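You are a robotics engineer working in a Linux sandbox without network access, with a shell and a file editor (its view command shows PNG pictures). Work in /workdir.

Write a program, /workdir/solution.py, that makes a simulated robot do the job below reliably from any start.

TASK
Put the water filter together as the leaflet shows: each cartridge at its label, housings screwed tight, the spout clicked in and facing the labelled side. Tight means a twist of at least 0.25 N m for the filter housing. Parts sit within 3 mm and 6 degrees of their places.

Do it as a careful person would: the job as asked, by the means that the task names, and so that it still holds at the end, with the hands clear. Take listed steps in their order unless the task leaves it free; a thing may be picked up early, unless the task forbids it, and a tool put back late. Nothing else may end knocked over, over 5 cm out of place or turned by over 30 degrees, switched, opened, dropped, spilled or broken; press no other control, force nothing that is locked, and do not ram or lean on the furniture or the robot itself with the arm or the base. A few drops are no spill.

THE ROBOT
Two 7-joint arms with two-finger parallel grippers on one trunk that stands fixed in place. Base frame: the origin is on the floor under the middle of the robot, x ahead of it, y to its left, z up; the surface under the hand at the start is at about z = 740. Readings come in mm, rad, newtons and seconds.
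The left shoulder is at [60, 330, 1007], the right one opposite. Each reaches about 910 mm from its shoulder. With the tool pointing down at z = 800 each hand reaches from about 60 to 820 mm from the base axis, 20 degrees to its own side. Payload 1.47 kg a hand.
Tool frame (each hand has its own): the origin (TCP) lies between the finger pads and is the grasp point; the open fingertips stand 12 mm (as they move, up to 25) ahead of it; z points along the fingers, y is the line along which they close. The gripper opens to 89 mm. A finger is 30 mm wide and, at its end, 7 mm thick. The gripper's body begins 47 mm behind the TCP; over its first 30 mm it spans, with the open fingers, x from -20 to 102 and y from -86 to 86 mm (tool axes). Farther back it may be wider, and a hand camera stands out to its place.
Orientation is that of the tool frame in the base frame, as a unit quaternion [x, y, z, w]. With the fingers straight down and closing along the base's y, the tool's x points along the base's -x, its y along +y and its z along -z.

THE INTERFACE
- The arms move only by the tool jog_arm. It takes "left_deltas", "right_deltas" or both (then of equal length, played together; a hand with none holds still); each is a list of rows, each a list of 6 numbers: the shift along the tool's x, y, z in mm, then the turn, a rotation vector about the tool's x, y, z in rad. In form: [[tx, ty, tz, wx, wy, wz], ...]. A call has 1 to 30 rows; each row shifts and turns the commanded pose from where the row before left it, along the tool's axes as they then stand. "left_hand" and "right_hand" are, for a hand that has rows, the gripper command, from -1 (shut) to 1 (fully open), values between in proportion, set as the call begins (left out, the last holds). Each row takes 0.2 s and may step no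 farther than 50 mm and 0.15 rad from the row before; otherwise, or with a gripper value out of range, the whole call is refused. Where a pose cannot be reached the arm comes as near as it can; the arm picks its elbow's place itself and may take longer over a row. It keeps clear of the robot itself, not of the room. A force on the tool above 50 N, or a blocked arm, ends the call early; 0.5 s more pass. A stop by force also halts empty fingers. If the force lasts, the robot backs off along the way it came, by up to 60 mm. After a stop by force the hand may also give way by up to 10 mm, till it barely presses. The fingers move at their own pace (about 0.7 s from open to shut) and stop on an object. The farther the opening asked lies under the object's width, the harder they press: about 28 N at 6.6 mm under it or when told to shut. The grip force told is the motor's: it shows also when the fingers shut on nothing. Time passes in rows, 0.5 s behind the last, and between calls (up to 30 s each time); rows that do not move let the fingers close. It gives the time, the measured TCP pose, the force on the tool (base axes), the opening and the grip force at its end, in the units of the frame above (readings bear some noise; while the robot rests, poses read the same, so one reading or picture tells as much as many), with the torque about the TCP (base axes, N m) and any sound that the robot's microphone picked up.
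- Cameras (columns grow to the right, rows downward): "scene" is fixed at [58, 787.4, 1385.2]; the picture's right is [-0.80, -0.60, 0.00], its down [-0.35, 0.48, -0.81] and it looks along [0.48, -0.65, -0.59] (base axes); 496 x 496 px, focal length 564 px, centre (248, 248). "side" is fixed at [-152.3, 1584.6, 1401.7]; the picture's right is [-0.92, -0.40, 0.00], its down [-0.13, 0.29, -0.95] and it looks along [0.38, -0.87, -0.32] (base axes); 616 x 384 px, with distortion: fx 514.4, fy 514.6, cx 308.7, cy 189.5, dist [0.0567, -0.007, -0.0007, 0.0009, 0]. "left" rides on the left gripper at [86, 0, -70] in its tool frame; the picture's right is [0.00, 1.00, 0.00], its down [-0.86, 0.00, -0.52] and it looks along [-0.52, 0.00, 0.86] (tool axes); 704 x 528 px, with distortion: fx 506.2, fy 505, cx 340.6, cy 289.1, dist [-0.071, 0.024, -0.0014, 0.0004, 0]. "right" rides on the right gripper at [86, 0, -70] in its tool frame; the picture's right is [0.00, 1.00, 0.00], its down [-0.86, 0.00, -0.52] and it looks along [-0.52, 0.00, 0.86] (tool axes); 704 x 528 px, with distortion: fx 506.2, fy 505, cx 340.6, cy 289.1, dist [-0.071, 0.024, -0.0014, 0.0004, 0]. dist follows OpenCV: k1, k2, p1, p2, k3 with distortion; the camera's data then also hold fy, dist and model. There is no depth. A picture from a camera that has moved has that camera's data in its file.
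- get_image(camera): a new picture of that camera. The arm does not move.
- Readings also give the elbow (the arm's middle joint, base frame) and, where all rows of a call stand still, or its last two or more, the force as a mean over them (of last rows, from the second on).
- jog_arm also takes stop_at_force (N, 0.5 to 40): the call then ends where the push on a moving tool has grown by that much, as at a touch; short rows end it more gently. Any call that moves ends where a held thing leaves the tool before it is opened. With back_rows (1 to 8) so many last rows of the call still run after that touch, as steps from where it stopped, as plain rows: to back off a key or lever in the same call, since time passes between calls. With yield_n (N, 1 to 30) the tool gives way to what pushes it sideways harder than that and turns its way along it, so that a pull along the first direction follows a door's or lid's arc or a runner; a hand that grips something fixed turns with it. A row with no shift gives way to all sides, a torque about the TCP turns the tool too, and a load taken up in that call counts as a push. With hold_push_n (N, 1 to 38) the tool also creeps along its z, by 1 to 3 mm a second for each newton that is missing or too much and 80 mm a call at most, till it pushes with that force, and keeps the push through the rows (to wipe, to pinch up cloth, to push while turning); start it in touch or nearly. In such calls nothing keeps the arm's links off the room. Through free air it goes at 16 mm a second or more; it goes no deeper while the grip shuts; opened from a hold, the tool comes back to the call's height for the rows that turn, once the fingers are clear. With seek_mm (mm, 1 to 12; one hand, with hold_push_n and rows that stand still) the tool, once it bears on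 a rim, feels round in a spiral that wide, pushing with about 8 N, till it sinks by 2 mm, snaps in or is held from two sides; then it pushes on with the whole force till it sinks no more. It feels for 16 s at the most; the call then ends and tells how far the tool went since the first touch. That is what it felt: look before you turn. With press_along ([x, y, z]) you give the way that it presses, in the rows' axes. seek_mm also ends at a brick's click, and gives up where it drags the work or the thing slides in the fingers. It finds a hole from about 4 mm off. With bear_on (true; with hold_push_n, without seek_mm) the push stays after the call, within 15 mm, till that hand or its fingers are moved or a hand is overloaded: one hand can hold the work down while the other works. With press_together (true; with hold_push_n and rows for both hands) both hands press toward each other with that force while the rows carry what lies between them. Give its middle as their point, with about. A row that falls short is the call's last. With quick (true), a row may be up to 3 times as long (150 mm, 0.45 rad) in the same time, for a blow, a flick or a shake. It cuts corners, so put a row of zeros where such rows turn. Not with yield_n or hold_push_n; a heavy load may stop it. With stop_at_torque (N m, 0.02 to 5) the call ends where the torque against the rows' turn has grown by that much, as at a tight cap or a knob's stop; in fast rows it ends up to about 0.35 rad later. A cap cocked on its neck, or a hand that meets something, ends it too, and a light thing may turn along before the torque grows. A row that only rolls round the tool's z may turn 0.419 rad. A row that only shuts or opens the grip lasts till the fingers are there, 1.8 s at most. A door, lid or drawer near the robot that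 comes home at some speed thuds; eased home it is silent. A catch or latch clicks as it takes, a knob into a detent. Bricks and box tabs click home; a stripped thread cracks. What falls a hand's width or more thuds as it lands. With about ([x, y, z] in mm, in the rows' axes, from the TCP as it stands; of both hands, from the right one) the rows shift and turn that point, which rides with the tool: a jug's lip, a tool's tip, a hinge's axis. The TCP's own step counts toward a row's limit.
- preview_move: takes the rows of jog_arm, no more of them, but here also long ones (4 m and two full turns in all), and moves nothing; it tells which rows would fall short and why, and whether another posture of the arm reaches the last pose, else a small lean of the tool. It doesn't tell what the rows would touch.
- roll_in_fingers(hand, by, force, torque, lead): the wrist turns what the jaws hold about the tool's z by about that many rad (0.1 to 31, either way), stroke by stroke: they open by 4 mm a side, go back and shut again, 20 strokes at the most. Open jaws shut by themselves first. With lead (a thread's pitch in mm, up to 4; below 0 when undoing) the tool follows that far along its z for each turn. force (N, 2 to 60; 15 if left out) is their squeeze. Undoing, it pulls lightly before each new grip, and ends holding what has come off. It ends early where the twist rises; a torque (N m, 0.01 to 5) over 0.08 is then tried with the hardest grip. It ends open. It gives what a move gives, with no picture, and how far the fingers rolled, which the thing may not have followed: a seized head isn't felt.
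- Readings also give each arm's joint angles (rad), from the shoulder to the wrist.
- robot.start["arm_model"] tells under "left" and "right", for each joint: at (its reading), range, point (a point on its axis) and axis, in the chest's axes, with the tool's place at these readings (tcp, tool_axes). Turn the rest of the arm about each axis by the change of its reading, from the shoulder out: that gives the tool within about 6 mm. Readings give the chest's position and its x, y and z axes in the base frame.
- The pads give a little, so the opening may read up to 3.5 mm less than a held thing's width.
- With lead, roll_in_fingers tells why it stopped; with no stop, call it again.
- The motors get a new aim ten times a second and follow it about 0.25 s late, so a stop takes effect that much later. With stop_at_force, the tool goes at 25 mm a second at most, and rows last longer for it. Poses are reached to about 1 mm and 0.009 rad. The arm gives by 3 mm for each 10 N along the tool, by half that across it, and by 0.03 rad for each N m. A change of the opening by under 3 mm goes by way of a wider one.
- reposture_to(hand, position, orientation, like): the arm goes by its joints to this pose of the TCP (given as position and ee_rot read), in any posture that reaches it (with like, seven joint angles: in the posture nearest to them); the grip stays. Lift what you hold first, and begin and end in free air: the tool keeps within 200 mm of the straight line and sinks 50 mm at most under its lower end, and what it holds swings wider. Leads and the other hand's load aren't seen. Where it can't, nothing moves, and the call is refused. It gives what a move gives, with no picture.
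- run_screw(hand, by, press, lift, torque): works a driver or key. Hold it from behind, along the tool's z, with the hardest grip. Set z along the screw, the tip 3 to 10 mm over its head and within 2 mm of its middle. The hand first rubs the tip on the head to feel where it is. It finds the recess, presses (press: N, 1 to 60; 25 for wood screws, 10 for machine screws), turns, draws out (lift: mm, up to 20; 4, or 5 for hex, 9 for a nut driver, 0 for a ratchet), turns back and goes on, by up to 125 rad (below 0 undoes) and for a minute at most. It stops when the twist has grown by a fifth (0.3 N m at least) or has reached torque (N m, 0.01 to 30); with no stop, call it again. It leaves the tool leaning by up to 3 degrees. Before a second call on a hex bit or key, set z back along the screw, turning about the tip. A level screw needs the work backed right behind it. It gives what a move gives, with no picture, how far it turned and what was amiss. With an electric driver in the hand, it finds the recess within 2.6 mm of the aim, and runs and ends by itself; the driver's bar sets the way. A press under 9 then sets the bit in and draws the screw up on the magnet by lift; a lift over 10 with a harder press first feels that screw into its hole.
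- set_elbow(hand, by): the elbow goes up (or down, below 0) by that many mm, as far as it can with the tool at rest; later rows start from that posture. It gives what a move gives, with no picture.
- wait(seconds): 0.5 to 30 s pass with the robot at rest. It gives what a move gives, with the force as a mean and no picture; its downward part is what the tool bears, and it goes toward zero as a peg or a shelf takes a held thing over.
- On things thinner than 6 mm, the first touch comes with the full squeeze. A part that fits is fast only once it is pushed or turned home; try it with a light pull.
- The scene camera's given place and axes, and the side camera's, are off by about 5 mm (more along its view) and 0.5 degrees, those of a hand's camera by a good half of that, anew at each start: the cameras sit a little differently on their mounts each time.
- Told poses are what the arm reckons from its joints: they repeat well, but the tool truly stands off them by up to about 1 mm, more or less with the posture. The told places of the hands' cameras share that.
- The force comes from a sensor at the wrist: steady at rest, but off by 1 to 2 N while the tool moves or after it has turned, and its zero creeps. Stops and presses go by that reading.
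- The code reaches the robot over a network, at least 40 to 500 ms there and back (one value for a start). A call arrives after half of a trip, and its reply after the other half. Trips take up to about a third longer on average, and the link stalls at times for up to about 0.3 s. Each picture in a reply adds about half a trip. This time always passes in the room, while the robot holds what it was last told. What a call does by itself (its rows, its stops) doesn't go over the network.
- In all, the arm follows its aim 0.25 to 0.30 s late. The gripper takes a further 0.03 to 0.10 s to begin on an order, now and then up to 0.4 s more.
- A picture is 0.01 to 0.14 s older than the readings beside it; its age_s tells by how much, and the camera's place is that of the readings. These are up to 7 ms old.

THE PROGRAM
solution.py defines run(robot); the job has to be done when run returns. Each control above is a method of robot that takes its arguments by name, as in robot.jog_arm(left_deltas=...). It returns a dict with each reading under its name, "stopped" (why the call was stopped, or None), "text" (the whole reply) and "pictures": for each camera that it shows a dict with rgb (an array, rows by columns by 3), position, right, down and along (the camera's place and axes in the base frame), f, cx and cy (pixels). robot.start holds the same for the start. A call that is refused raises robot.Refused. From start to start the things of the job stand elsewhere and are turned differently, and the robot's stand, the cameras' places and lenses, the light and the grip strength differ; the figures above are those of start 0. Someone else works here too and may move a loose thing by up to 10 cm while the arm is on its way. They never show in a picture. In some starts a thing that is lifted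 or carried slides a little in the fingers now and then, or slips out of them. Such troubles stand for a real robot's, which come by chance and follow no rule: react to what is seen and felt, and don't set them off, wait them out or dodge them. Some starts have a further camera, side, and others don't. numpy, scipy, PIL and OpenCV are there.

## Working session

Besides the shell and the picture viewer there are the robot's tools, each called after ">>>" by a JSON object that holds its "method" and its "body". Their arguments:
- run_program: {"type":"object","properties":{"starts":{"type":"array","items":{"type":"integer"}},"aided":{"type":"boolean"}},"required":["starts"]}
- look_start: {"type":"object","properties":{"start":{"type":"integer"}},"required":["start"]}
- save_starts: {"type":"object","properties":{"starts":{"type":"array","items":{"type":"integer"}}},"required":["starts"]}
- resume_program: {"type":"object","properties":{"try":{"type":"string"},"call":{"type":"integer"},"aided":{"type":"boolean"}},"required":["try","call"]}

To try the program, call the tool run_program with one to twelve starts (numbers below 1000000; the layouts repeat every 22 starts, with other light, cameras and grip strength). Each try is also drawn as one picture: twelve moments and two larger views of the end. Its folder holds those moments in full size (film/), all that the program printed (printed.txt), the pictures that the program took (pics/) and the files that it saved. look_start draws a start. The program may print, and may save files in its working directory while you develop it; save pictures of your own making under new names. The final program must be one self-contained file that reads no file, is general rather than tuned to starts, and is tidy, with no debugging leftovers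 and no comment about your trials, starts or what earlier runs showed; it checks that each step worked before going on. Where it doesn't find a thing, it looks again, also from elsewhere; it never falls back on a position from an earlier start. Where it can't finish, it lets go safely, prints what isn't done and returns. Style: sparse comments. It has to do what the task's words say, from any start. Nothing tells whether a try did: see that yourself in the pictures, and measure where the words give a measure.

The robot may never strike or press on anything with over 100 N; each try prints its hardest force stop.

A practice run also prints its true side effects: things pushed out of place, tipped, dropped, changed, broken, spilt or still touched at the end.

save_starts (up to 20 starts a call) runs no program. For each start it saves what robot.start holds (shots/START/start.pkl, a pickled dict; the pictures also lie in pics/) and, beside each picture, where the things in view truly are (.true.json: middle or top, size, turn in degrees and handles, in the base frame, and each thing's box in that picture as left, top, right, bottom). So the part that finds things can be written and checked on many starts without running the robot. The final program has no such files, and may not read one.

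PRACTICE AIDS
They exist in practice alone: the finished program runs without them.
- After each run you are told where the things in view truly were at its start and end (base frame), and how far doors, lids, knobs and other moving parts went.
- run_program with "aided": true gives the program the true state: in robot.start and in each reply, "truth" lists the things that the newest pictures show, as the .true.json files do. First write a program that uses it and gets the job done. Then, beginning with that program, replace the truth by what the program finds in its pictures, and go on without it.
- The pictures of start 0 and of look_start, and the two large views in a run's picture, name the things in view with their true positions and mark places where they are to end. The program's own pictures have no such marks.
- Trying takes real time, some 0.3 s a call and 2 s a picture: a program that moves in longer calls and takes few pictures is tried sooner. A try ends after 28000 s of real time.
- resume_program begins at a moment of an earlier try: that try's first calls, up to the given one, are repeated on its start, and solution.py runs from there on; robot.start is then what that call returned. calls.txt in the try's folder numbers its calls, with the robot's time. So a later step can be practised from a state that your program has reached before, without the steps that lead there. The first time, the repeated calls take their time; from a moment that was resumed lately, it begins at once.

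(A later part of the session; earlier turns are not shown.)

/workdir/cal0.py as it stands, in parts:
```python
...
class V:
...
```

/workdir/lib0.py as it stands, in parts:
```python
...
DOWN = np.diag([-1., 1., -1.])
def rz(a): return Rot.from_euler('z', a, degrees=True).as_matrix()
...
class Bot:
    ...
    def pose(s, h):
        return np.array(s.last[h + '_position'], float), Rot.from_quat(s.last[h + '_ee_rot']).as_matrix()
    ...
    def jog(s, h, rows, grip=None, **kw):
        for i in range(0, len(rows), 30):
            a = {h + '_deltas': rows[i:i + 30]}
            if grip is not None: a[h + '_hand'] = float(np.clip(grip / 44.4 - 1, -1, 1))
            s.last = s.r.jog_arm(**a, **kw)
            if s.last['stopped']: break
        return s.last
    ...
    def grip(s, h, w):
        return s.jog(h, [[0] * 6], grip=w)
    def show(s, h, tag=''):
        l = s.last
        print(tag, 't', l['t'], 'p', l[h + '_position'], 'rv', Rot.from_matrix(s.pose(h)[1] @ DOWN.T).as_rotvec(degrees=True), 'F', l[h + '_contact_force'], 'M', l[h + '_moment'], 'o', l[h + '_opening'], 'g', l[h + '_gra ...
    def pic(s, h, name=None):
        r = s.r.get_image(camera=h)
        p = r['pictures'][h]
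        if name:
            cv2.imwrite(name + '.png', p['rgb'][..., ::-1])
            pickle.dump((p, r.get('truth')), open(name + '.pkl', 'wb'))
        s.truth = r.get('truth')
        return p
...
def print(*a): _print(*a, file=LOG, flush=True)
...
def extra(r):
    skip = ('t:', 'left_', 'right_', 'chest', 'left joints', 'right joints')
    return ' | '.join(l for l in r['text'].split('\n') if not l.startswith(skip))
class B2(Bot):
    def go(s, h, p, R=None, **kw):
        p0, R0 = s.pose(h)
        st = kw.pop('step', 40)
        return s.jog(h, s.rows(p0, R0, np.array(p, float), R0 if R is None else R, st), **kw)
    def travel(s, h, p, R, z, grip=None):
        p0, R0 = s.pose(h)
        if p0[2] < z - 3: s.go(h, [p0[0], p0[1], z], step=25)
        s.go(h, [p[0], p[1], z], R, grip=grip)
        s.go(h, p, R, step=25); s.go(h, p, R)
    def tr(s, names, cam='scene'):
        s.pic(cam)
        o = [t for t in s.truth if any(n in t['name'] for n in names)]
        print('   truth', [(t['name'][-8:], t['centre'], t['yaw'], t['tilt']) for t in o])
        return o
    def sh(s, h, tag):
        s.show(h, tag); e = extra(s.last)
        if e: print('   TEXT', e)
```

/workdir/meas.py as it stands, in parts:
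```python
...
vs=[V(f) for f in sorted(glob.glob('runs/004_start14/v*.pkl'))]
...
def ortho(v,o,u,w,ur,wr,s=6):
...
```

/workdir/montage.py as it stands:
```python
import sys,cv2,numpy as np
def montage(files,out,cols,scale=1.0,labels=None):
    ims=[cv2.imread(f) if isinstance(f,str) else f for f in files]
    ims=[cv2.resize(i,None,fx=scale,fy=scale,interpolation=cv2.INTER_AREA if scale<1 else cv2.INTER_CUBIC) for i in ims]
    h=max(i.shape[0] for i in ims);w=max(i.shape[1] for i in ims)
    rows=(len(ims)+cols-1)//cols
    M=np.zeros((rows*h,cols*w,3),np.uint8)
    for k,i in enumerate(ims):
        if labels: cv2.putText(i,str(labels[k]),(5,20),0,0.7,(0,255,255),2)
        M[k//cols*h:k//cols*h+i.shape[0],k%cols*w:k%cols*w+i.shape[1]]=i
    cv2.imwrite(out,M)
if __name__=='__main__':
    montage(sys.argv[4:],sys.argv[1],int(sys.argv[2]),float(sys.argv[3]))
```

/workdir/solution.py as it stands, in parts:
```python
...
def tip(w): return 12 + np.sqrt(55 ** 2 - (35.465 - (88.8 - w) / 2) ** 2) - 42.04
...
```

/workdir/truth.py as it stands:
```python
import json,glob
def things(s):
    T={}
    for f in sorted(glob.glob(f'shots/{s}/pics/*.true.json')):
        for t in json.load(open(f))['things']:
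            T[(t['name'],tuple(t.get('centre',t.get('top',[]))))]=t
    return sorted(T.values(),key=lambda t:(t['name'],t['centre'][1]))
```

>>> {"method": "run_program", "body": {"starts": [2], "aided": true}}

```text
start 2: the program ran to its end; ended at 234 s after 182 calls; force stops 0; side effects: none; picture: runs/005_start2/film.png
truly, at the start (base frame, mm): housing seal middle [718.0, 115.0, 758.0], turned -90.0 degrees; sediment cartridge middle [486.0, 403.0, 800.0], turned -4.0 degrees; cartridge bung middle [501.0, 29.0, 763.0], turned 131.0 degrees; housing seal middle [718.0, 15.0, 758.0], turned -90.0 degrees; carbon cartridge middle [591.0, 523.0, 792.0], turned -77.0 degrees; cartridge bung middle [751.0, 255.0, 763.0], turned -27.0 degrees; housing seal middle [718.0, -85.0, 758.0], turned -90.0 degrees; mineral cartridge middle [409.0, 224.0, 792.0], turned 170.0 degrees; cartridge bung middle [551.0, 396.0, 763.0], turned -7.0 degrees; filter housing middle [477.0, -108.0, 820.0], turned -113.0 degrees; filter housing middle [527.0, -343.0, 820.0], turned -179.0 degrees; filter housing middle [605.0, -228.0, 820.0], turned -153.0 degrees; filter spout middle [710.0, -298.0, 852.0], turned -160.0 degrees; filter base middle [593.0, 15.0, 783.0], turned -90.0 degrees; prep board middle [613.0, 15.0, 757.0], turned -90.0 degrees
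truly, at the end (base frame, mm): housing seal middle [593.0, 125.0, 783.0], turned -86.0 degrees; sediment cartridge middle [484.0, 406.0, 800.0], turned -3.0 degrees; cartridge bung middle [593.0, -46.0, 907.0], turned 131.0 degrees; housing seal middle [593.0, 40.0, 783.0], turned -91.0 degrees; carbon cartridge middle [593.0, 40.0, 851.0], turned -131.0 degrees; cartridge bung middle [594.0, 39.0, 907.0], turned -50.0 degrees; housing seal middle [593.0, -45.0, 783.0], turned -90.0 degrees; mineral cartridge middle [593.0, -45.0, 851.0], turned 157.0 degrees; cartridge bung middle [551.0, 396.0, 763.0], turned -7.0 degrees; filter housing middle [477.0, -108.0, 820.0], turned -113.0 degrees; filter housing middle [527.0, -343.0, 820.0], turned -179.0 degrees; filter housing middle [605.0, -228.0, 820.0], turned -153.0 degrees; filter spout middle [709.0, -298.0, 852.0], turned -160.0 degrees; filter base middle [593.0, 15.0, 783.0], turned -90.0 degrees; prep board middle [613.0, 15.0, 757.0], turned -90.0 degrees; leaflet middle [883.0, 15.0, 873.0], turned -90.0 degrees
```

```bash
cd /workdir; sed -e 's/\.0\([],]\)/\1/g; s/ stop None {}//; s/  */ /g; s/, /,/g; s/ rv \[[^]]*\]//; s/ M \[[^]]*\]//' runs/005_start2/log.txt | grep -v "ing seal" | cut -c1-200 | head -64
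```

```text
zero t 0.9 p [449.1,112.4,1033] F [0.1,-0.1,0] o 88.8 g 0.1
zero t 1.8 p [449.1,112.3,1033.1] F [0.1,-0.2,0] o 88.8 g 0.0
zero t 2.7 p [449,112.3,1033] F [0,-0.1,0] o 88.8 g 0.1
small t 3.5 p [449.1,112.3,1033] F [0.1,-0.1,0.1] o 88.8 g 0.0
small t 4.4 p [449,112.3,1033.1] F [-0.1,-0.1,0.1] o 88.8 g 0.0
small t 5.3 p [448,112,1033] F [0.1,-0.3,-0.1] o 88.8 g 0.1
at seal t 15.2 p [714.9,115.4,774.2] F [0.2,0,0] o 70.0 g 0.1
gripped t 16.3 p [715.1,116.2,774.1] F [0.3,0,0.1] o 58.0 g 9.1
over t 21.4 p [590.1,125,822.4] F [-0.1,-0.3,-0.1] o 58.0 g 9.2
down t 24.2 p [590.8,125,804.8] F [0,-0.1,0.2] o 58.0 g 10.0 stop stopped in row 7 (left hand): the force on the tool changed by as much as was asked; the commanded pose now lies on the row's line,as 
 TEXT stopped in row 7 (left hand): the force on the tool changed by as much as was asked; the commanded pose now lies on the row's line,as far along as the tool got
at seal t 36.5 p [714.7,15.2,774] F [-0.1,0.2,-0.1] o 70.3 g 0.0
gripped t 37.6 p [714.8,15.2,774.3] F [0.1,0.2,0] o 58.0 g 8.4
over t 42.9 p [590.1,40.4,822.8] F [0,0.1,0] o 58.0 g 8.7
down t 45.6 p [590,39.6,804.9] F [-0.2,0.3,0.7] o 58.0 g 7.9 stop stopped in row 7 (left hand): the force on the tool changed by as much as was asked; the commanded pose now lies on the row's line,as 
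 TEXT stopped in row 7 (left hand): the force on the tool changed by as much as was asked; the commanded pose now lies on the row's line,as far along as the tool got
at seal t 59.9 p [714.5,-84.7,774.4] F [-0.1,0,0.2] o 70.0 g 0.1
gripped t 61.0 p [714.9,-85.6,774.6] F [0,-0.2,0.3] o 58.0 g 9.7
over t 67.7 p [589.9,-45.9,822.9] F [0.2,-0.1,0.1] o 58.0 g 9.6
down t 70.5 p [589.9,-44.9,803.7] F [0,0.4,0.4] o 58.0 g 9.4 stop stopped in row 7 (right hand): the force on the tool changed by as much as was asked; the commanded pose now lies on the row's line,as
 TEXT stopped in row 7 (right hand): the force on the tool changed by as much as was asked; the commanded pose now lies on the row's line,as far along as the tool got
gripped t 89.0 p [485.6,403.5,845.4] F [0.3,-0.1,0] o 40.8 g 16.4
over t 96.0 p [593.7,125.6,922.1] F [0.1,0.5,-0.1] o 34.0 g 0.1
 truth [('artridge',[484,406,800],-3,0)]
down t 99.2 p [592.3,125.3,892.3] F [0.2,-0.1,-0.2] o 34.0 g 0.1
 truth [('artridge',[484,406,800],-3,0)]
down2 t 100.9 p [592.6,125.1,886] F [-0.5,0,0.1] o 34.0 g 0.1
 truth [('artridge',[484,406,800],-3,0)]
 truth [('artridge',[484,406,800],-3,0),('ter base',[593,15,783],-90,0)]
gripped t 114.3 p [590.6,524,837] F [0.1,-0.3,0.4] o 41.5 g 21.9
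over t 122.4 p [592.8,39.9,922.6] F [-0.4,0.5,-1] o 41.2 g 16.5
 truth [('artridge',[592,40,878],-130,1)]
down t 126.0 p [593.6,39.7,896.1] F [0.1,0.4,0.2] o 41.2 g 16.8 stop stopped in row 11 (left hand): the force on the tool changed by as much as was asked; the commanded pose now lies on the row's line
 TEXT stopped in row 11 (left hand): the force on the tool changed by as much as was asked; the commanded pose now lies on the row's line,as far along as the tool got
 truth [('artridge',[593,40,851],-129,0)]
down2 t 128.1 p [594.3,39.8,895.1] F [-2.4,2,11.4] o 40.8 g 16.4
 truth [('artridge',[593,40,851],-131,0)]
 truth [('artridge',[593,40,851],-131,0),('ter base',[593,15,783],-90,0)]
gripped t 142.5 p [408.7,224.6,837.3] F [-0.1,0.2,0.2] o 41.5 g 21.3
over t 149.8 p [592.9,-45.2,922.2] F [-0.2,-0.1,-1.6] o 41.5 g 21.1
 truth [('artridge',[593,-45,877],157,0)]
down t 153.2 p [592.9,-45.1,896.2] F [-0.1,0.1,0.4] o 41.5 g 21.6 stop stopped in row 10 (left hand): the force on the tool changed by as much as was asked; the commanded pose now lies on the row's li
 TEXT stopped in row 10 (left hand): the force on the tool changed by as much as was asked; the commanded pose now lies on the row's line,as far along as the tool got
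 truth [('artridge',[593,-45,852],157,0)]
down2 t 155.3 p [593.1,-45.4,896.1] F [-4.7,2.3,12.9] o 41.5 g 21.4
 truth [('artridge',[594,-45,852],157,0)]
 truth [('artridge',[593,-45,851],157,0),('ter base',[593,15,783],-90,0)]
gripped t 171.3 p [549,395.9,809.3] F [-0.2,-0.2,0.1] o 6.5 g 0.1
over t 177.6 p [591.4,125.2,950.5] F [-0.7,0.7,0] o 6.5 g 0.1
 truth [('dge bung',[501,29,763],131,0),('dge bung',[751,255,763],-27,0),('dge bung',[551,396,763],-7,0)]
down t 180.9 p [591.3,124.5,931.7] F [0.3,0.2,-0.2] o 6.5 g 0.2
 truth [('dge bung',[501,29,763],131,0),('dge bung',[751,255,763],-27,0),('dge bung',[551,396,763],-7,0)]
down2 t 182.6 p [591.2,125.5,925.3] F [0.3,0.1,-0.1] o 6.5 g 0.0
 truth [('dge bung',[501,29,763],131,0),('dge bung',[751,255,763],-27,0),('dge bung',[551,396,763],-7,0)]
 truth [('dge bung',[501,29,763],131,0),('dge bung',[751,255,763],-27,0),('dge bung',[551,396,763],-7,0),('ter base',[593,15,783],-90,0)]
gripped t 194.6 p [749.1,254,791.2] F [0,-0.2,0] o 13.9 g 19.6
over t 201.3 p [591.5,40.5,951.9] F [-0.5,0.5,0.1] o 13.9 g 19.0
 truth [('dge bung',[501,29,763],131,0),('dge bung',[593,41,924],-49,2),('dge bung',[551,396,763],-7,0)]
down t 204.9 p [591.7,39.2,935.1] F [-0.4,0.1,0.6] o 13.9 g 19.6 stop stopped in row 11 (left hand): the force on the tool changed by as much as was asked; the commanded pose now lies on the row's lin
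 TEXT stopped in row 11 (left hand): the force on the tool changed by as much as was asked; the commanded pose now lies on the row's line,as far along as the tool got
 truth [('dge bung',[501,29,763],131,0),('dge bung',[594,40,907],-50,1),('dge bung',[551,396,763],-7,0)]
down2 t 206.8 p [591.8,39,935] F [-1.5,1.7,11.3] o 13.9 g 19.4
 truth [('dge bung',[501,29,763],131,0),('dge bung',[594,39,907],-50,0),('dge bung',[551,396,763],-7,0)]
 truth [('dge bung',[501,29,763],131,0),('dge bung',[594,39,907],-50,0),('dge bung',[551,396,763],-7,0),('ter base',[593,15,783],-90,0)]
```

```bash
cd /workdir; cat > tmp/a.py <<'E'
from meas import *
a=np.radians(110); d=np.array([np.cos(a),np.sin(a),0])
I=ortho(vs[24],np.array([710,-248,750])-37*d,[0,0,1],d,(-10,210),(-20,92),5)
J=cv2.imread('runs/005_start2/seal1_b.png')[100:,100:600];K=cv2.imread('runs/005_start2/cart1_a.png')[100:,100:600];L=cv2.imread('runs/005_start2/bung1_a.png')[100:,100:600]
bot=cv2.resize(np.hstack([J,K,L]),(I.shape[1],int(428*I.shape[1]/1500)),interpolation=cv2.INTER_AREA)
cv2.imwrite('tmp/m.png',np.vstack([I,bot]))
E
./py tmp/a.py; tail -2 runs/005_start2/calls.txt
```

```text
181 233.2 s get_image
182 233.4 s get_image
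```

View /workdir/tmp/m.png

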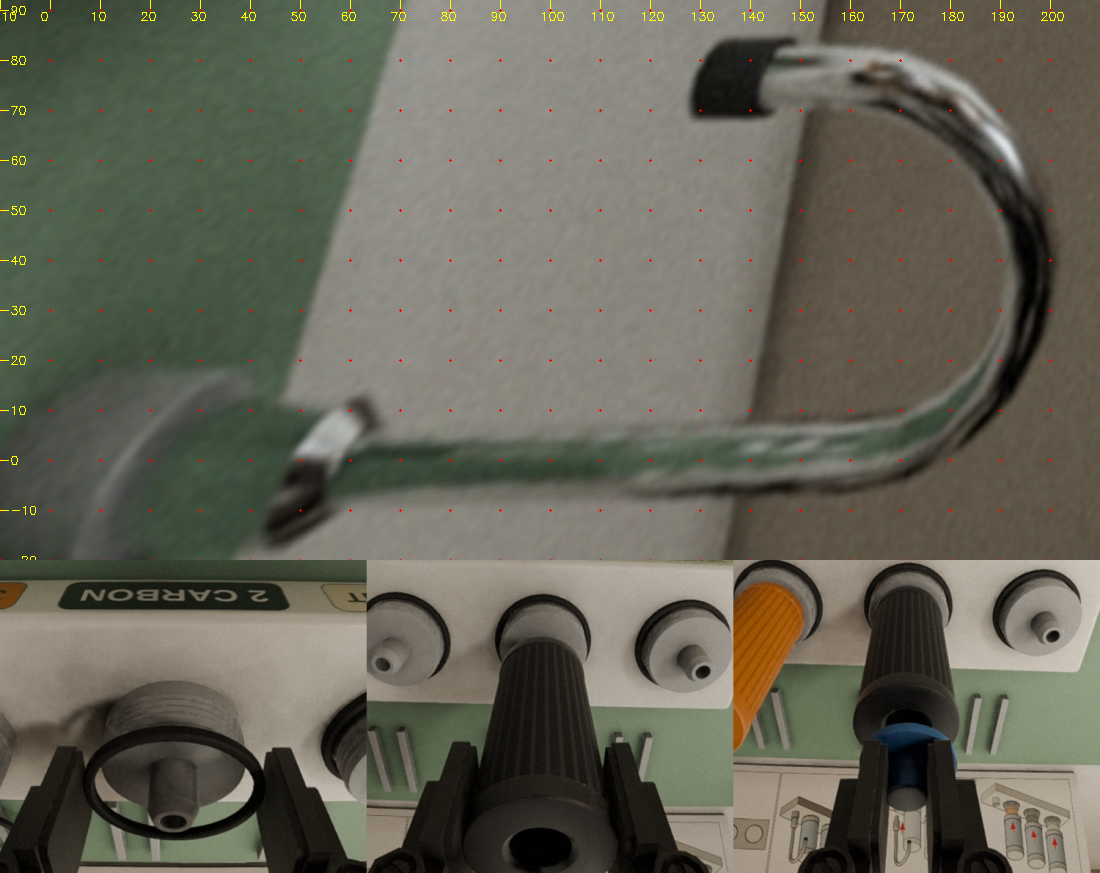

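```bash
cd /workdir; python3 - <<'E'
s=open('lib0.py').read()
s=s.replace("'stop', l['stopped'], {k: v for k, v in l.items() if 'sound' in k})","(l['stopped'] or '')[:95])")
s=s.replace("skip = ('t:',","skip = ('stopped', 't:',")
open('lib0.py','w').write(s)
E
cat > e4.py <<'E'
def run(robot):
    b = B2(robot)
    b.last = robot.wait(seconds=0.5)
    boss = [np.array([593, 15 + d, 0]) for d in (110, 25, -60, -125)]
    Z = np.array([0, 0, 1.])
    b.travel('left', [350, 400, 1060], rz(45) @ DOWN, 1060)
    h = 'right'
    for i, c in [(2, [477, -108, 0.]), (1, [605, -228, 0.])]:
        c = np.array(c)
        R = rz(0) @ DOWN
        b.travel(h, c + Z * 930, R, 1000, grip=84)
        b.go(h, c + Z * 890, stop_at_force=5); b.grip(h, 0); b.sh(h, 'gripped')
        b.travel(h, boss[i] + Z * (930 + 142), R, 930 + 142); b.sh(h, 'over')
        b.pic(h, 'h%d_a' % i); b.tr(['r housing'])
        b.go(h, boss[i] + Z * (805 + 142), R, stop_at_force=5, step=10); b.sh(h, 'down'); b.pic(h, 'h%d_b' % i); b.tr(['r housing'])
        b.go(h, boss[i] + Z * (775 + 142), R, stop_at_force=5, step=2); b.sh(h, 'down'); b.pic(h, 'h%d_c' % i); b.tr(['r housing'])
        if i == 2:
            b.grip(h, 70); b.tr(['r housing'])
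            b.jog(h, [[0, 0, 0, 0, 0, 0.4]] * 1)
            b.grip(h, 0)
            for k in range(6):
                b.jog(h, [[0, 0, 0, 0, 0, 0.2]] * 4, hold_push_n=6, stop_at_torque=0.5); b.sh(h, 'turn')
            b.tr(['r housing', 'base'])
            b.grip(h, 70); b.jog(h, [[0, 0, 0, 0, 0, -0.4]] * 9)
        for k in range(3):
            b.last = robot.roll_in_fingers(hand=h, by=12, force=25, torque=0.45, lead=3.5); b.sh(h, 'roll'); b.tr(['r housing', 'base'])
            print([k for k in b.last if not k.startswith(('left_', 'right_'))])
        b.pic(h, 'h%d_d' % i)
        b.go(h, b.pose(h)[0] + Z * 80)
        q7 = b.last[h + '_joint angles'][6]
        b.jog(h, [[0, 0, 0, 0, 0, (-2.2 - q7) / 14]] * 14)
    a = np.radians(110); d = np.array([np.cos(a), np.sin(a), 0])
    top = np.array([709.5, -298, 852]) - 36 * d + d * 3 + Z * 85
    R = Rot.from_rotvec(np.cross(Z, d) * np.radians(2)).as_matrix() @ rz(-70) @ DOWN
    b.travel(h, top + d * 8 + Z * 45, R, 1000, grip=50)
    b.go(h, top + d * 8, R, stop_at_force=5); b.pic(h, 'sp_a'); b.grip(h, 0); b.sh(h, 'gripped')
    b.go(h, top + d * 8 + Z * 40, R, stop_at_force=10); b.sh(h, 'lifted'); b.pic(h, 'sp_b')
    b.go(h, [650, -280, 1020], R)
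    b.travel(h, boss[3] + [-8, 0, 812 + 185], DOWN, 1020); b.sh(h, 'over'); b.pic(h, 'sp_c'); b.tr(['spout'])
    b.go(h, boss[3] + [-8, 0, 775 + 185], DOWN, stop_at_force=4, step=2); b.sh(h, 'down'); b.tr(['spout'])
    b.go(h, boss[3] + [-8, 0, 765 + 185], DOWN, stop_at_force=30, step=2); b.sh(h, 'down'); b.tr(['spout'])
    print([k for k in b.last if not k.startswith(('left_', 'right_'))])
    b.pic(h, 'sp_d')
    b.jog(h, [[0, 0, -1, 0, 0, 0]] * 8, stop_at_force=6); b.sh(h, 'pull'); b.tr(['spout', 'base'])
E
cat lib0.py e4.py > solution.py
```

```text
(no output)
```

>>> {"method": "resume_program", "body": {"try": "005_start2", "call": 182, "aided": true}}

```text
start 2: the program ran to its end; ended at 518 s after 91 calls; force stops 0; side effects: wf spout is still touched; picture: runs/006_start2/film.png
truly, at the start (base frame, mm): housing seal middle [718.0, 115.0, 758.0], turned -90.0 degrees; sediment cartridge middle [486.0, 403.0, 800.0], turned -4.0 degrees; cartridge bung middle [501.0, 29.0, 763.0], turned 131.0 degrees; housing seal middle [718.0, 15.0, 758.0], turned -90.0 degrees; carbon cartridge middle [591.0, 523.0, 792.0], turned -77.0 degrees; cartridge bung middle [751.0, 255.0, 763.0], turned -27.0 degrees; housing seal middle [718.0, -85.0, 758.0], turned -90.0 degrees; mineral cartridge middle [409.0, 224.0, 792.0], turned 170.0 degrees; cartridge bung middle [551.0, 396.0, 763.0], turned -7.0 degrees; filter housing middle [477.0, -108.0, 820.0], turned -113.0 degrees; filter housing middle [527.0, -343.0, 820.0], turned -179.0 degrees; filter housing middle [605.0, -228.0, 820.0], turned -153.0 degrees; filter spout middle [710.0, -298.0, 852.0], turned -160.0 degrees; filter base middle [593.0, 15.0, 783.0], turned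 -90.0 degrees; prep board middle [613.0, 15.0, 757.0], turned -90.0 degrees
truly, at the end (base frame, mm): housing seal middle [593.0, 125.0, 783.0], turned -87.0 degrees; sediment cartridge middle [484.0, 406.0, 800.0], turned -3.0 degrees; cartridge bung middle [593.0, -45.0, 907.0], turned 130.0 degrees; housing seal middle [592.0, 40.0, 783.0], turned -91.0 degrees; carbon cartridge middle [593.0, 40.0, 851.0], turned -131.0 degrees; cartridge bung middle [593.0, 40.0, 907.0], turned -50.0 degrees; housing seal middle [592.0, -46.0, 783.0], turned -90.0 degrees; mineral cartridge middle [592.0, -45.0, 851.0], turned 157.0 degrees; cartridge bung middle [551.0, 396.0, 763.0], turned -7.0 degrees; filter housing middle [592.0, -45.0, 857.0], turned -125.0 degrees; filter housing middle [527.0, -343.0, 820.0], turned -179.0 degrees; filter housing middle [593.0, 40.0, 857.0], turned -162.0 degrees; filter spout middle [555.0, -110.0, 883.0], turned -90.0 degrees; filter base middle [592.0, 15.0, 783.0], turned -90.0 degrees; prep board middle [613.0, 15.0, 757.0], turned -90.0 degrees; leaflet middle [883.0, 15.0, 873.0], turned -90.0 degrees
```

```bash
cd /workdir; sed -e 's/\.0\([],]\)/\1/g; s/  */ /g; s/, /,/g; s/ rv \[[^]]*\]//' -e "s/(' housing',\[527,-343,820\],-179,0),\?//; s/,(' housing',\[605,-228,820\],-153,0)//; s/' housing',//g; s/(right hand): the force on the tool changed.*/F/" runs/006_start2/log.txt | grep -v "^\['stopped" | cut -c1-330; grep "^\['stopped" runs/006_start2/log.txt | sort -u; cd runs/006_start2; python3 ../../montage.py ../../tmp/m.png 4 0.55 h2_a.png h2_b.png h2_c.png h1_d.png sp_a.png sp_b.png sp_c.png sp_d.png
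```

```text
gripped t 251.6 p [477.2,-108.1,890.2] F [0,0.2,0.3] M [-0.03,-0.01,0] o 58.8 g 27.1 
over t 257.1 p [593.4,-45,1071.7] F [0.1,0,-1] M [0,0.01,-0.01] o 58.8 g 27.9 
 truth [([593,-46,1002],-114,0)]
down t 263.2 p [593.2,-45.4,946.5] F [-0.2,-0.2,-1.3] M [0.03,-0.02,0.01] o 58.8 g 27.6 
 truth [([593,-46,877],-114,0)]
down t 265.8 p [593,-44.2,935.5] F [-0.2,0.6,0.4] M [-0.09,-0.02,0.03] o 58.8 g 28.0 stopped in row 8 F
 truth [([593,-45,866],-114,0)]
 truth [([593,-45,866],-114,0)]
turn t 271.6 p [593.1,-45.5,935.1] F [-6.3,-1.9,7.3] M [-0.06,-0.19,0.05] o 58.8 g 28.1 
turn t 273.1 p [592.3,-45.3,935] F [-7.5,-1.8,5.2] M [-0.02,-0.28,0.05] o 58.8 g 27.7 
turn t 274.6 p [591.4,-44.5,934.7] F [-7.4,-0.2,5.4] M [-0.27,-0.34,0.05] o 58.8 g 27.3 
turn t 276.2 p [591.8,-43.6,934.1] F [-5.6,1.7,5.3] M [-0.31,-0.1,0.04] o 58.8 g 27.7 
turn t 277.7 p [592.6,-43.4,933.7] F [-6,0.9,4.9] M [0.01,-0.21,0.03] o 58.8 g 27.9 
turn t 279.2 p [593.1,-43.3,933.2] F [-3.8,1.9,4.8] M [-0.13,-0.23,0.04] o 58.8 g 27.4 
 truth [([593,-45,864],-28,0),('ter base',[593,15,783],-90,0)]
roll t 324.6 p [592.7,-44.2,924.3] F [-2.3,-0.3,0.2] M [0.04,-0.35,0.01] o 72.8 g 0.0 
 TEXT fingers rolled: 12.008 | strokes: 5
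 truth [([593,-45,858],4,0),('ter base',[593,15,783],-90,0)]
roll t 350.1 p [592.4,-44.1,923.4] F [-2.4,-0.2,0.1] M [0.04,-0.36,0.01] o 73.2 g 0.0 the twist at the wrist rose to the torque asked for
 TEXT fingers rolled: 2.025 | strokes: 4
 truth [([593,-45,857],-122,0),('ter base',[593,15,783],-90,0)]
roll t 362.6 p [592.7,-43.8,923.4] F [-2.1,-0.4,0] M [0.07,-0.33,0.02] o 72.5 g 0.1 the twist at the wrist rose to the torque asked for
 TEXT fingers rolled: 0.0 | strokes: 2
 truth [([593,-45,857],-125,0),('ter base',[593,15,783],-90,0)]
gripped t 375.7 p [605.1,-227.6,890.5] F [0,0.1,0.2] M [0,0,0] o 58.8 g 28.1 
over t 385.0 p [590.5,39.3,1070.7] F [0.5,1.7,-1.8] M [-0.15,0.03,0] o 58.8 g 27.6 
 truth [([593,-45,857],-125,0),([591,39,1001],-153,1)]
down t 391.0 p [594.8,39.1,948] F [-0.1,0.1,-1.2] M [-0.01,-0.03,0.01] o 58.8 g 27.6 
 truth [([593,-45,857],-125,0),([595,39,878],-153,0)]
down t 393.8 p [593.1,40.5,936.6] F [-2.7,-1.3,0.2] M [-0.01,0.02,0.01] o 58.8 g 27.5 stopped in row 8 F
 truth [([593,-45,857],-125,0),([593,40,866],-153,0)]
roll t 436.1 p [592.2,40.7,930.9] F [-2.1,-0.3,0.1] M [0.05,-0.33,0.01] o 73.2 g 0.1 
 TEXT fingers rolled: 12.008 | strokes: 5
 truth [([593,-45,857],-125,0),([593,40,860],-121,0),('ter base',[593,15,783],-90,0)]
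roll t 475.3 p [593,41.3,926.7] F [-2.1,-0.5,0.1] M [0.07,-0.32,0.01] o 73.6 g 0.1 the twist at the wrist rose to the torque asked for
 TEXT fingers rolled: 6.946 | strokes: 5
 truth [([592,-45,857],-125,0),([593,40,857],-161,0),('ter base',[592,15,783],-90,0)]
roll t 487.9 p [592.9,41.1,926.9] F [-1.9,-0.7,0.1] M [0.1,-0.3,0.02] o 72.5 g 0.0 the twist at the wrist rose to the torque asked for
 TEXT fingers rolled: 0.0 | strokes: 2
 truth [([592,-45,857],-125,0),([593,40,857],-162,0),('ter base',[592,15,783],-90,0)]
gripped t 501.8 p [718.3,-321.6,937.3] F [0.4,0,0.1] M [-0.02,-0.01,0.01] o 10.0 g 28.2 
lifted t 504.1 p [718.4,-321,976.6] F [-0.2,0,-1.1] M [-0.01,-0.03,0] o 10.0 g 27.8 
over t 510.0 p [584.6,-109.9,996.6] F [1.1,0.7,-0.8] M [0.11,0.28,0] o 10.0 g 28.3 
 truth [('er spout',[555,-111,893],-90,0)]
down t 512.6 p [585.5,-109.5,987.3] F [2.8,1.8,-1] M [0.05,-0.07,-0.06] o 10.0 g 28.2 stopped in row 8 F
 TEXT heard: snap
 truth [('er spout',[555,-110,883],-90,0)]
down t 515.9 p [585.8,-109.4,986.6] F [-0.5,-0.3,0.5] M [0.08,-0.1,0.05] o 10.0 g 27.7 stopped in row 12 F
 truth [('er spout',[555,-110,883],-90,0)]
pull t 517.9 p [585.7,-109.5,986.6] F [2.9,1.4,-0.8] M [0.05,-0.12,0.03] o 10.0 g 27.4 stopped in row 5 F
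 truth [('er spout',[555,-110,883],-90,0),('ter base',[592,15,783],-90,0)]
['stopped', 'text', 't', "right joints allow a turn about the tool's z of", 'chest position', 'chest axes', 'stopped in row 12 (right hand)', 'truth', 'pictures']
['stopped', 'text', 't', 'chest position', 'chest axes', 'fingers rolled', 'strokes', 'truth', 'pictures']
```

View /workdir/tmp/m.png

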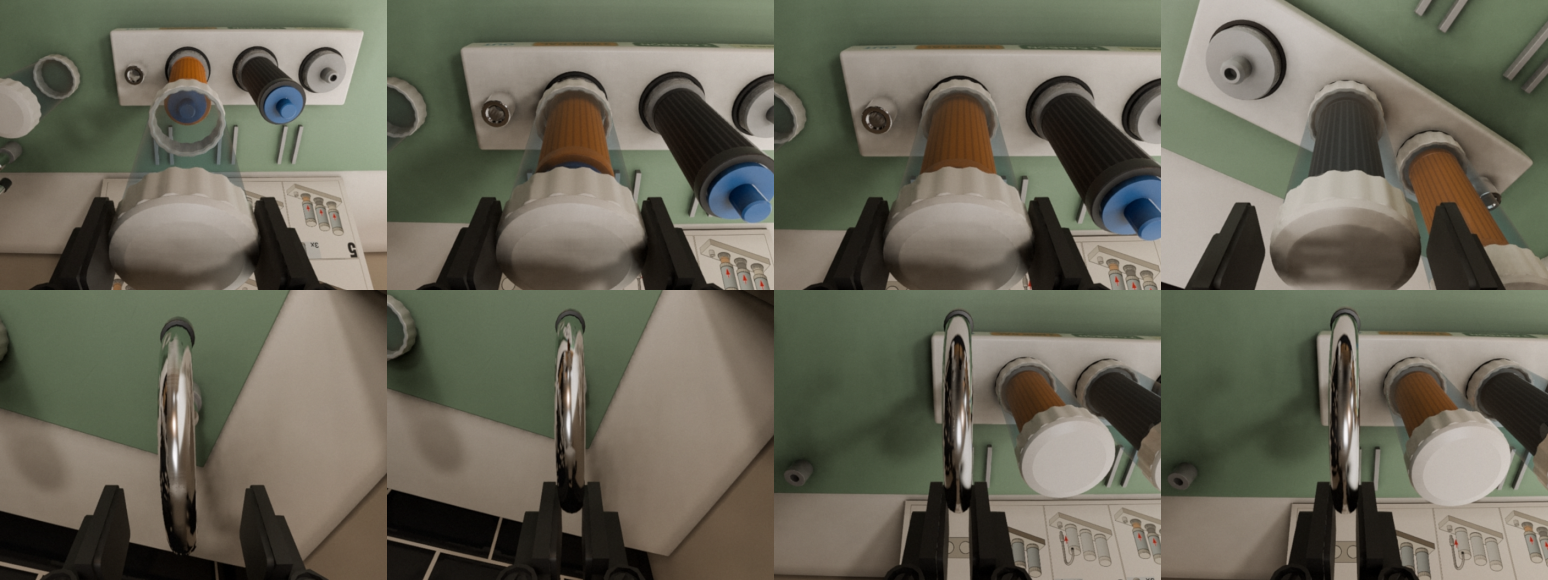

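```bash
cd /workdir
stat -c '%y %n' runs/005_start2/{solution.py,seal0_a.png,bung2_b.png,film.png} runs/006_start2/{solution.py,h2_a.png,h2_d.png,h1_c.png,h1_d.png,sp_d.png,film.png} | cut -c12-19,36-
cat > tmp/a.py <<'E'
from cal0 import *
for f in sorted(glob.glob('runs/004_start14/v*.pkl'))[::2]:
    v=V(f);p,R=v.d['pose']; e=v.c0-p-R@[86,0,-70]
    print(v.hand[0],R.T@e,e,Rot.from_matrix(R.T@v.R0).as_rotvec()*1000)
A=[]
for i in range(40):
    s=pickle.load(open(f'shots/{i}/start.pkl','rb'))
    for h in('left','right'): A.append(s['pictures'][h]['rgb'])
M=np.percentile(np.array(A)[:,350:],60,axis=0); I=V('runs/004_start14/v10_bung.pkl').rgb[350:]
M=np.vstack([M,I]);M=(255*(M/255)**.6).astype(np.uint8)
cv2.imwrite('tmp/m.png',cv2.resize(M[...,::-1],None,fx=2,fy=2,interpolation=cv2.INTER_CUBIC))
E
./py tmp/a.py
```

```text
03:38:13 runs/005_start2/solution.py
03:38:24 runs/005_start2/seal0_a.png
03:41:56 runs/005_start2/bung2_b.png
00:00:00 runs/005_start2/film.png
03:43:12 runs/006_start2/solution.py
03:47:56 runs/006_start2/h2_a.png
03:51:22 runs/006_start2/h2_d.png
03:52:01 runs/006_start2/h1_c.png
03:54:47 runs/006_start2/h1_d.png
03:55:26 runs/006_start2/sp_d.png
00:00:00 runs/006_start2/film.png
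l [0.6 0.5 1. ] [-0.6  0.5 -1. ] [-426.03 -426.76 1529.36]
l [0.42 0.51 0.74] [-0.59  0.05 -0.8 ] [-426.78 -426.85 1528.74]
l [-0.89 -0.02  1.04] [-0.37  0.08 -1.32] [-424.35 -427.1  1529.75]
l [-0.39  0.31  1.49] [-0.41  0.22 -1.5 ] [-425.82 -426.09 1528.75]
l [-0.21  0.35  1.36] [-0.51  0.23 -1.3 ] [-427.95 -424.28 1527.51]
l [-0.    0.51  1.31] [-0.65  0.51 -1.13] [-427.56 -426.69 1530.21]
l [-0.65  0.47  0.57] [-0.47  0.28 -0.82] [-425.6  -426.99 1528.69]
l [0.96 0.46 1.32] [-0.96  0.46 -1.33] [-426.94 -425.77 1529.08]
l [0.01 0.81 1.1 ] [-0.   0.8 -1.1] [-426.29 -425.26 1529.61]
r [-0.04  0.04 -0.37] [0.04 0.04 0.37] [-424.95 -426.49 1528.98]
r [-0.15 -0.55 -0.7 ] [-0.35 -0.49  0.67] [-424.31 -424.94 1529.05]
r [ 0.27  0.27 -0.72] [-0.01 -0.27  0.77] [-424.66 -426.45 1529.65]
r [ 0.1  -0.42 -0.4 ] [-0.38 -0.31  0.32] [-427.38 -426.98 1528.31]
r [-0.05  0.21 -0.42] [0.21 0.02 0.42] [-425.68 -425.92 1529.33]
r [ 0.18 -0.06 -0.56] [-0.18 -0.06  0.56] [-427.15 -426.83 1529.71]
r [ 0.2   0.09 -0.7 ] [ 0.33 -0.03  0.66] [-424.54 -426.55 1528.62]
r [-0.14 -0.55 -0.67] [ 0.02 -0.55  0.68] [-425.64 -424.69 1528.09]
```

View /workdir/tmp/m.png

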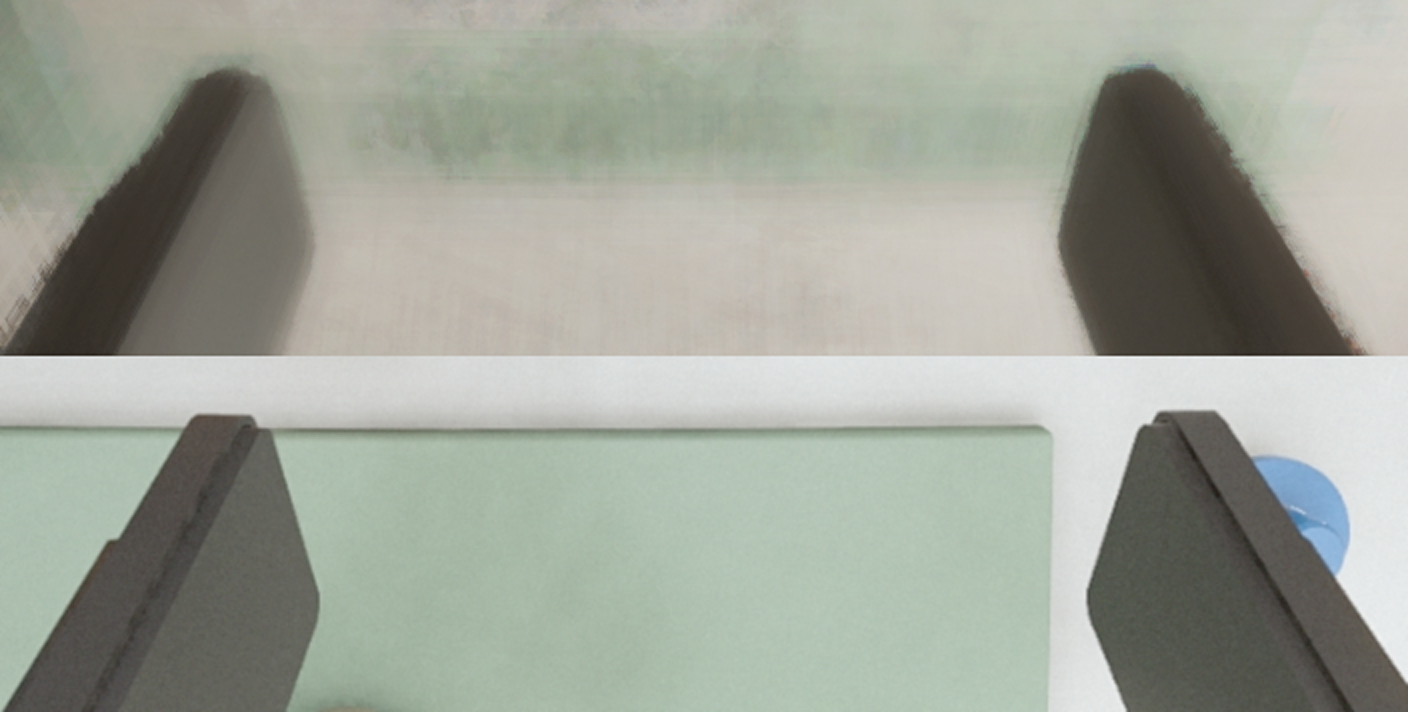

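```bash
cd /workdir; cat > tmp/a.py <<'E'
import numpy as np, cv2, pickle
from truth import things
np.set_printoptions(precision=2, suppress=True, linewidth=200)
D={}
W=[]
for i in range(40):
    s=pickle.load(open(f'shots/{i}/start.pkl','rb')); T=things(i)
    by=[t for t in T if t['name']=='filter base'][0]['centre'][1]
    for h in('left','right'):
        p=s['pictures'][h]; K=np.array([[p['f'],0,p['cx']],[0,p['fy'],p['cy']],[0,0,1]]);R=np.c_[p['right'],p['down'],p['along']]
        L=np.log(cv2.GaussianBlur(p['rgb'].astype(np.float32),(0,0),1.5)+4)
        F=np.dstack([L[...,0]-L[...,1],L[...,2]-L[...,1],L[...,1]])
        def at(P):
            uv=cv2.projectPoints((np.atleast_2d(P)-p['position'])@R,np.zeros(3),np.zeros(3),K,p['dist'])[0].reshape(-1,2).astype(int)
            ok=(uv[:,0]>3)&(uv[:,0]<700)&(uv[:,1]>3)&(uv[:,1]<365)&(abs((np.atleast_2d(P)-p['position'])[:,1])<400); return F[uv[ok,1],uv[ok,0]]
        g=np.mgrid[340:440:15,-400:600:25,740:741].reshape(3,-1).T.astype(float); tb=at(g)
        w=np.median(tb,0); W.append(w); D.setdefault('table',[]).append(tb-w)
        D.setdefault('board',[]).append(at(np.mgrid[470:530:15,by-400:by+400:25,748:749].reshape(3,-1).T.astype(float))-w)
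        for t in T:
            c=np.array(t['centre']);n=t['name']
            if n=='prep board' or 'spout' in n or n=='leaflet':continue
            if 'seal' in n: c=c+[0,27,0]
            if 'base' in n: c=c+[-30,68,-2]
            if n=='filter housing' and t['tilt']<10: c=c+[0,0,-12]
            D.setdefault(n+(' L' if t['tilt']>20 else ''),[]).append(at(c)-w)
print('white',np.min(W,0),np.max(W,0))
for k,v in D.items():
    v=np.vstack(v)
    if len(v): q=np.percentile(v,[5,50,95],axis=0); print(f'{k:22s}{len(v):5d} R/G',q[:,0],'B/G',q[:,1],'G',q[:,2])
E
./py tmp/a.py
```

```text
white [-0.02 -0.15  4.85] [ 0.14 -0.01  5.39]
table                 11295 R/G [-0.02  0.    0.03] B/G [-0.04  0.    0.03] G [-0.27  0.    0.13]
board                  6948 R/G [-0.2  -0.16 -0.05] B/G [-0.21 -0.14 -0.07] G [-0.77 -0.26 -0.05]
carbon cartridge L        2 R/G [0.01 0.02 0.03] B/G [-0.02  0.01  0.03] G [-1.12 -1.   -0.89]
cartridge bung           61 R/G [-1.43 -0.7  -0.42] B/G [0.34 0.44 0.6 ] G [-1.45 -0.88 -0.4 ]
filter base              63 R/G [-0.04 -0.02 -0.01] B/G [0.01 0.02 0.06] G [-0.02  0.07  0.19]
filter housing           69 R/G [-0.27 -0.11  0.02] B/G [-0.1  -0.05  0.02] G [-1.09 -0.64 -0.27]
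filter housing L         14 R/G [-0.13 -0.11 -0.08] B/G [0.03 0.05 0.06] G [-0.38 -0.25 -0.15]
mineral cartridge        35 R/G [0.42 0.55 0.6 ] B/G [-2.16 -1.59 -0.46] G [-1.26 -0.92 -0.43]
sediment cartridge       29 R/G [0.02 0.05 0.16] B/G [-0.25 -0.19 -0.06] G [-0.5  -0.34 -0.13]
carbon cartridge          7 R/G [-0.01  0.01  0.06] B/G [-0.13 -0.09 -0.06] G [-1.65 -1.52 -1.28]
sediment cartridge L      5 R/G [0.01 0.02 0.03] B/G [-0.06 -0.04 -0.02] G [-0.07  0.04  0.1 ]
cartridge bung L          4 R/G [-0.73 -0.62 -0.56] B/G [0.41 0.43 0.49] G [-0.92 -0.65 -0.45]
mineral cartridge L       1 R/G [0.45 0.45 0.45] B/G [-0.75 -0.75 -0.75] G [-0.27 -0.27 -0.27]
```

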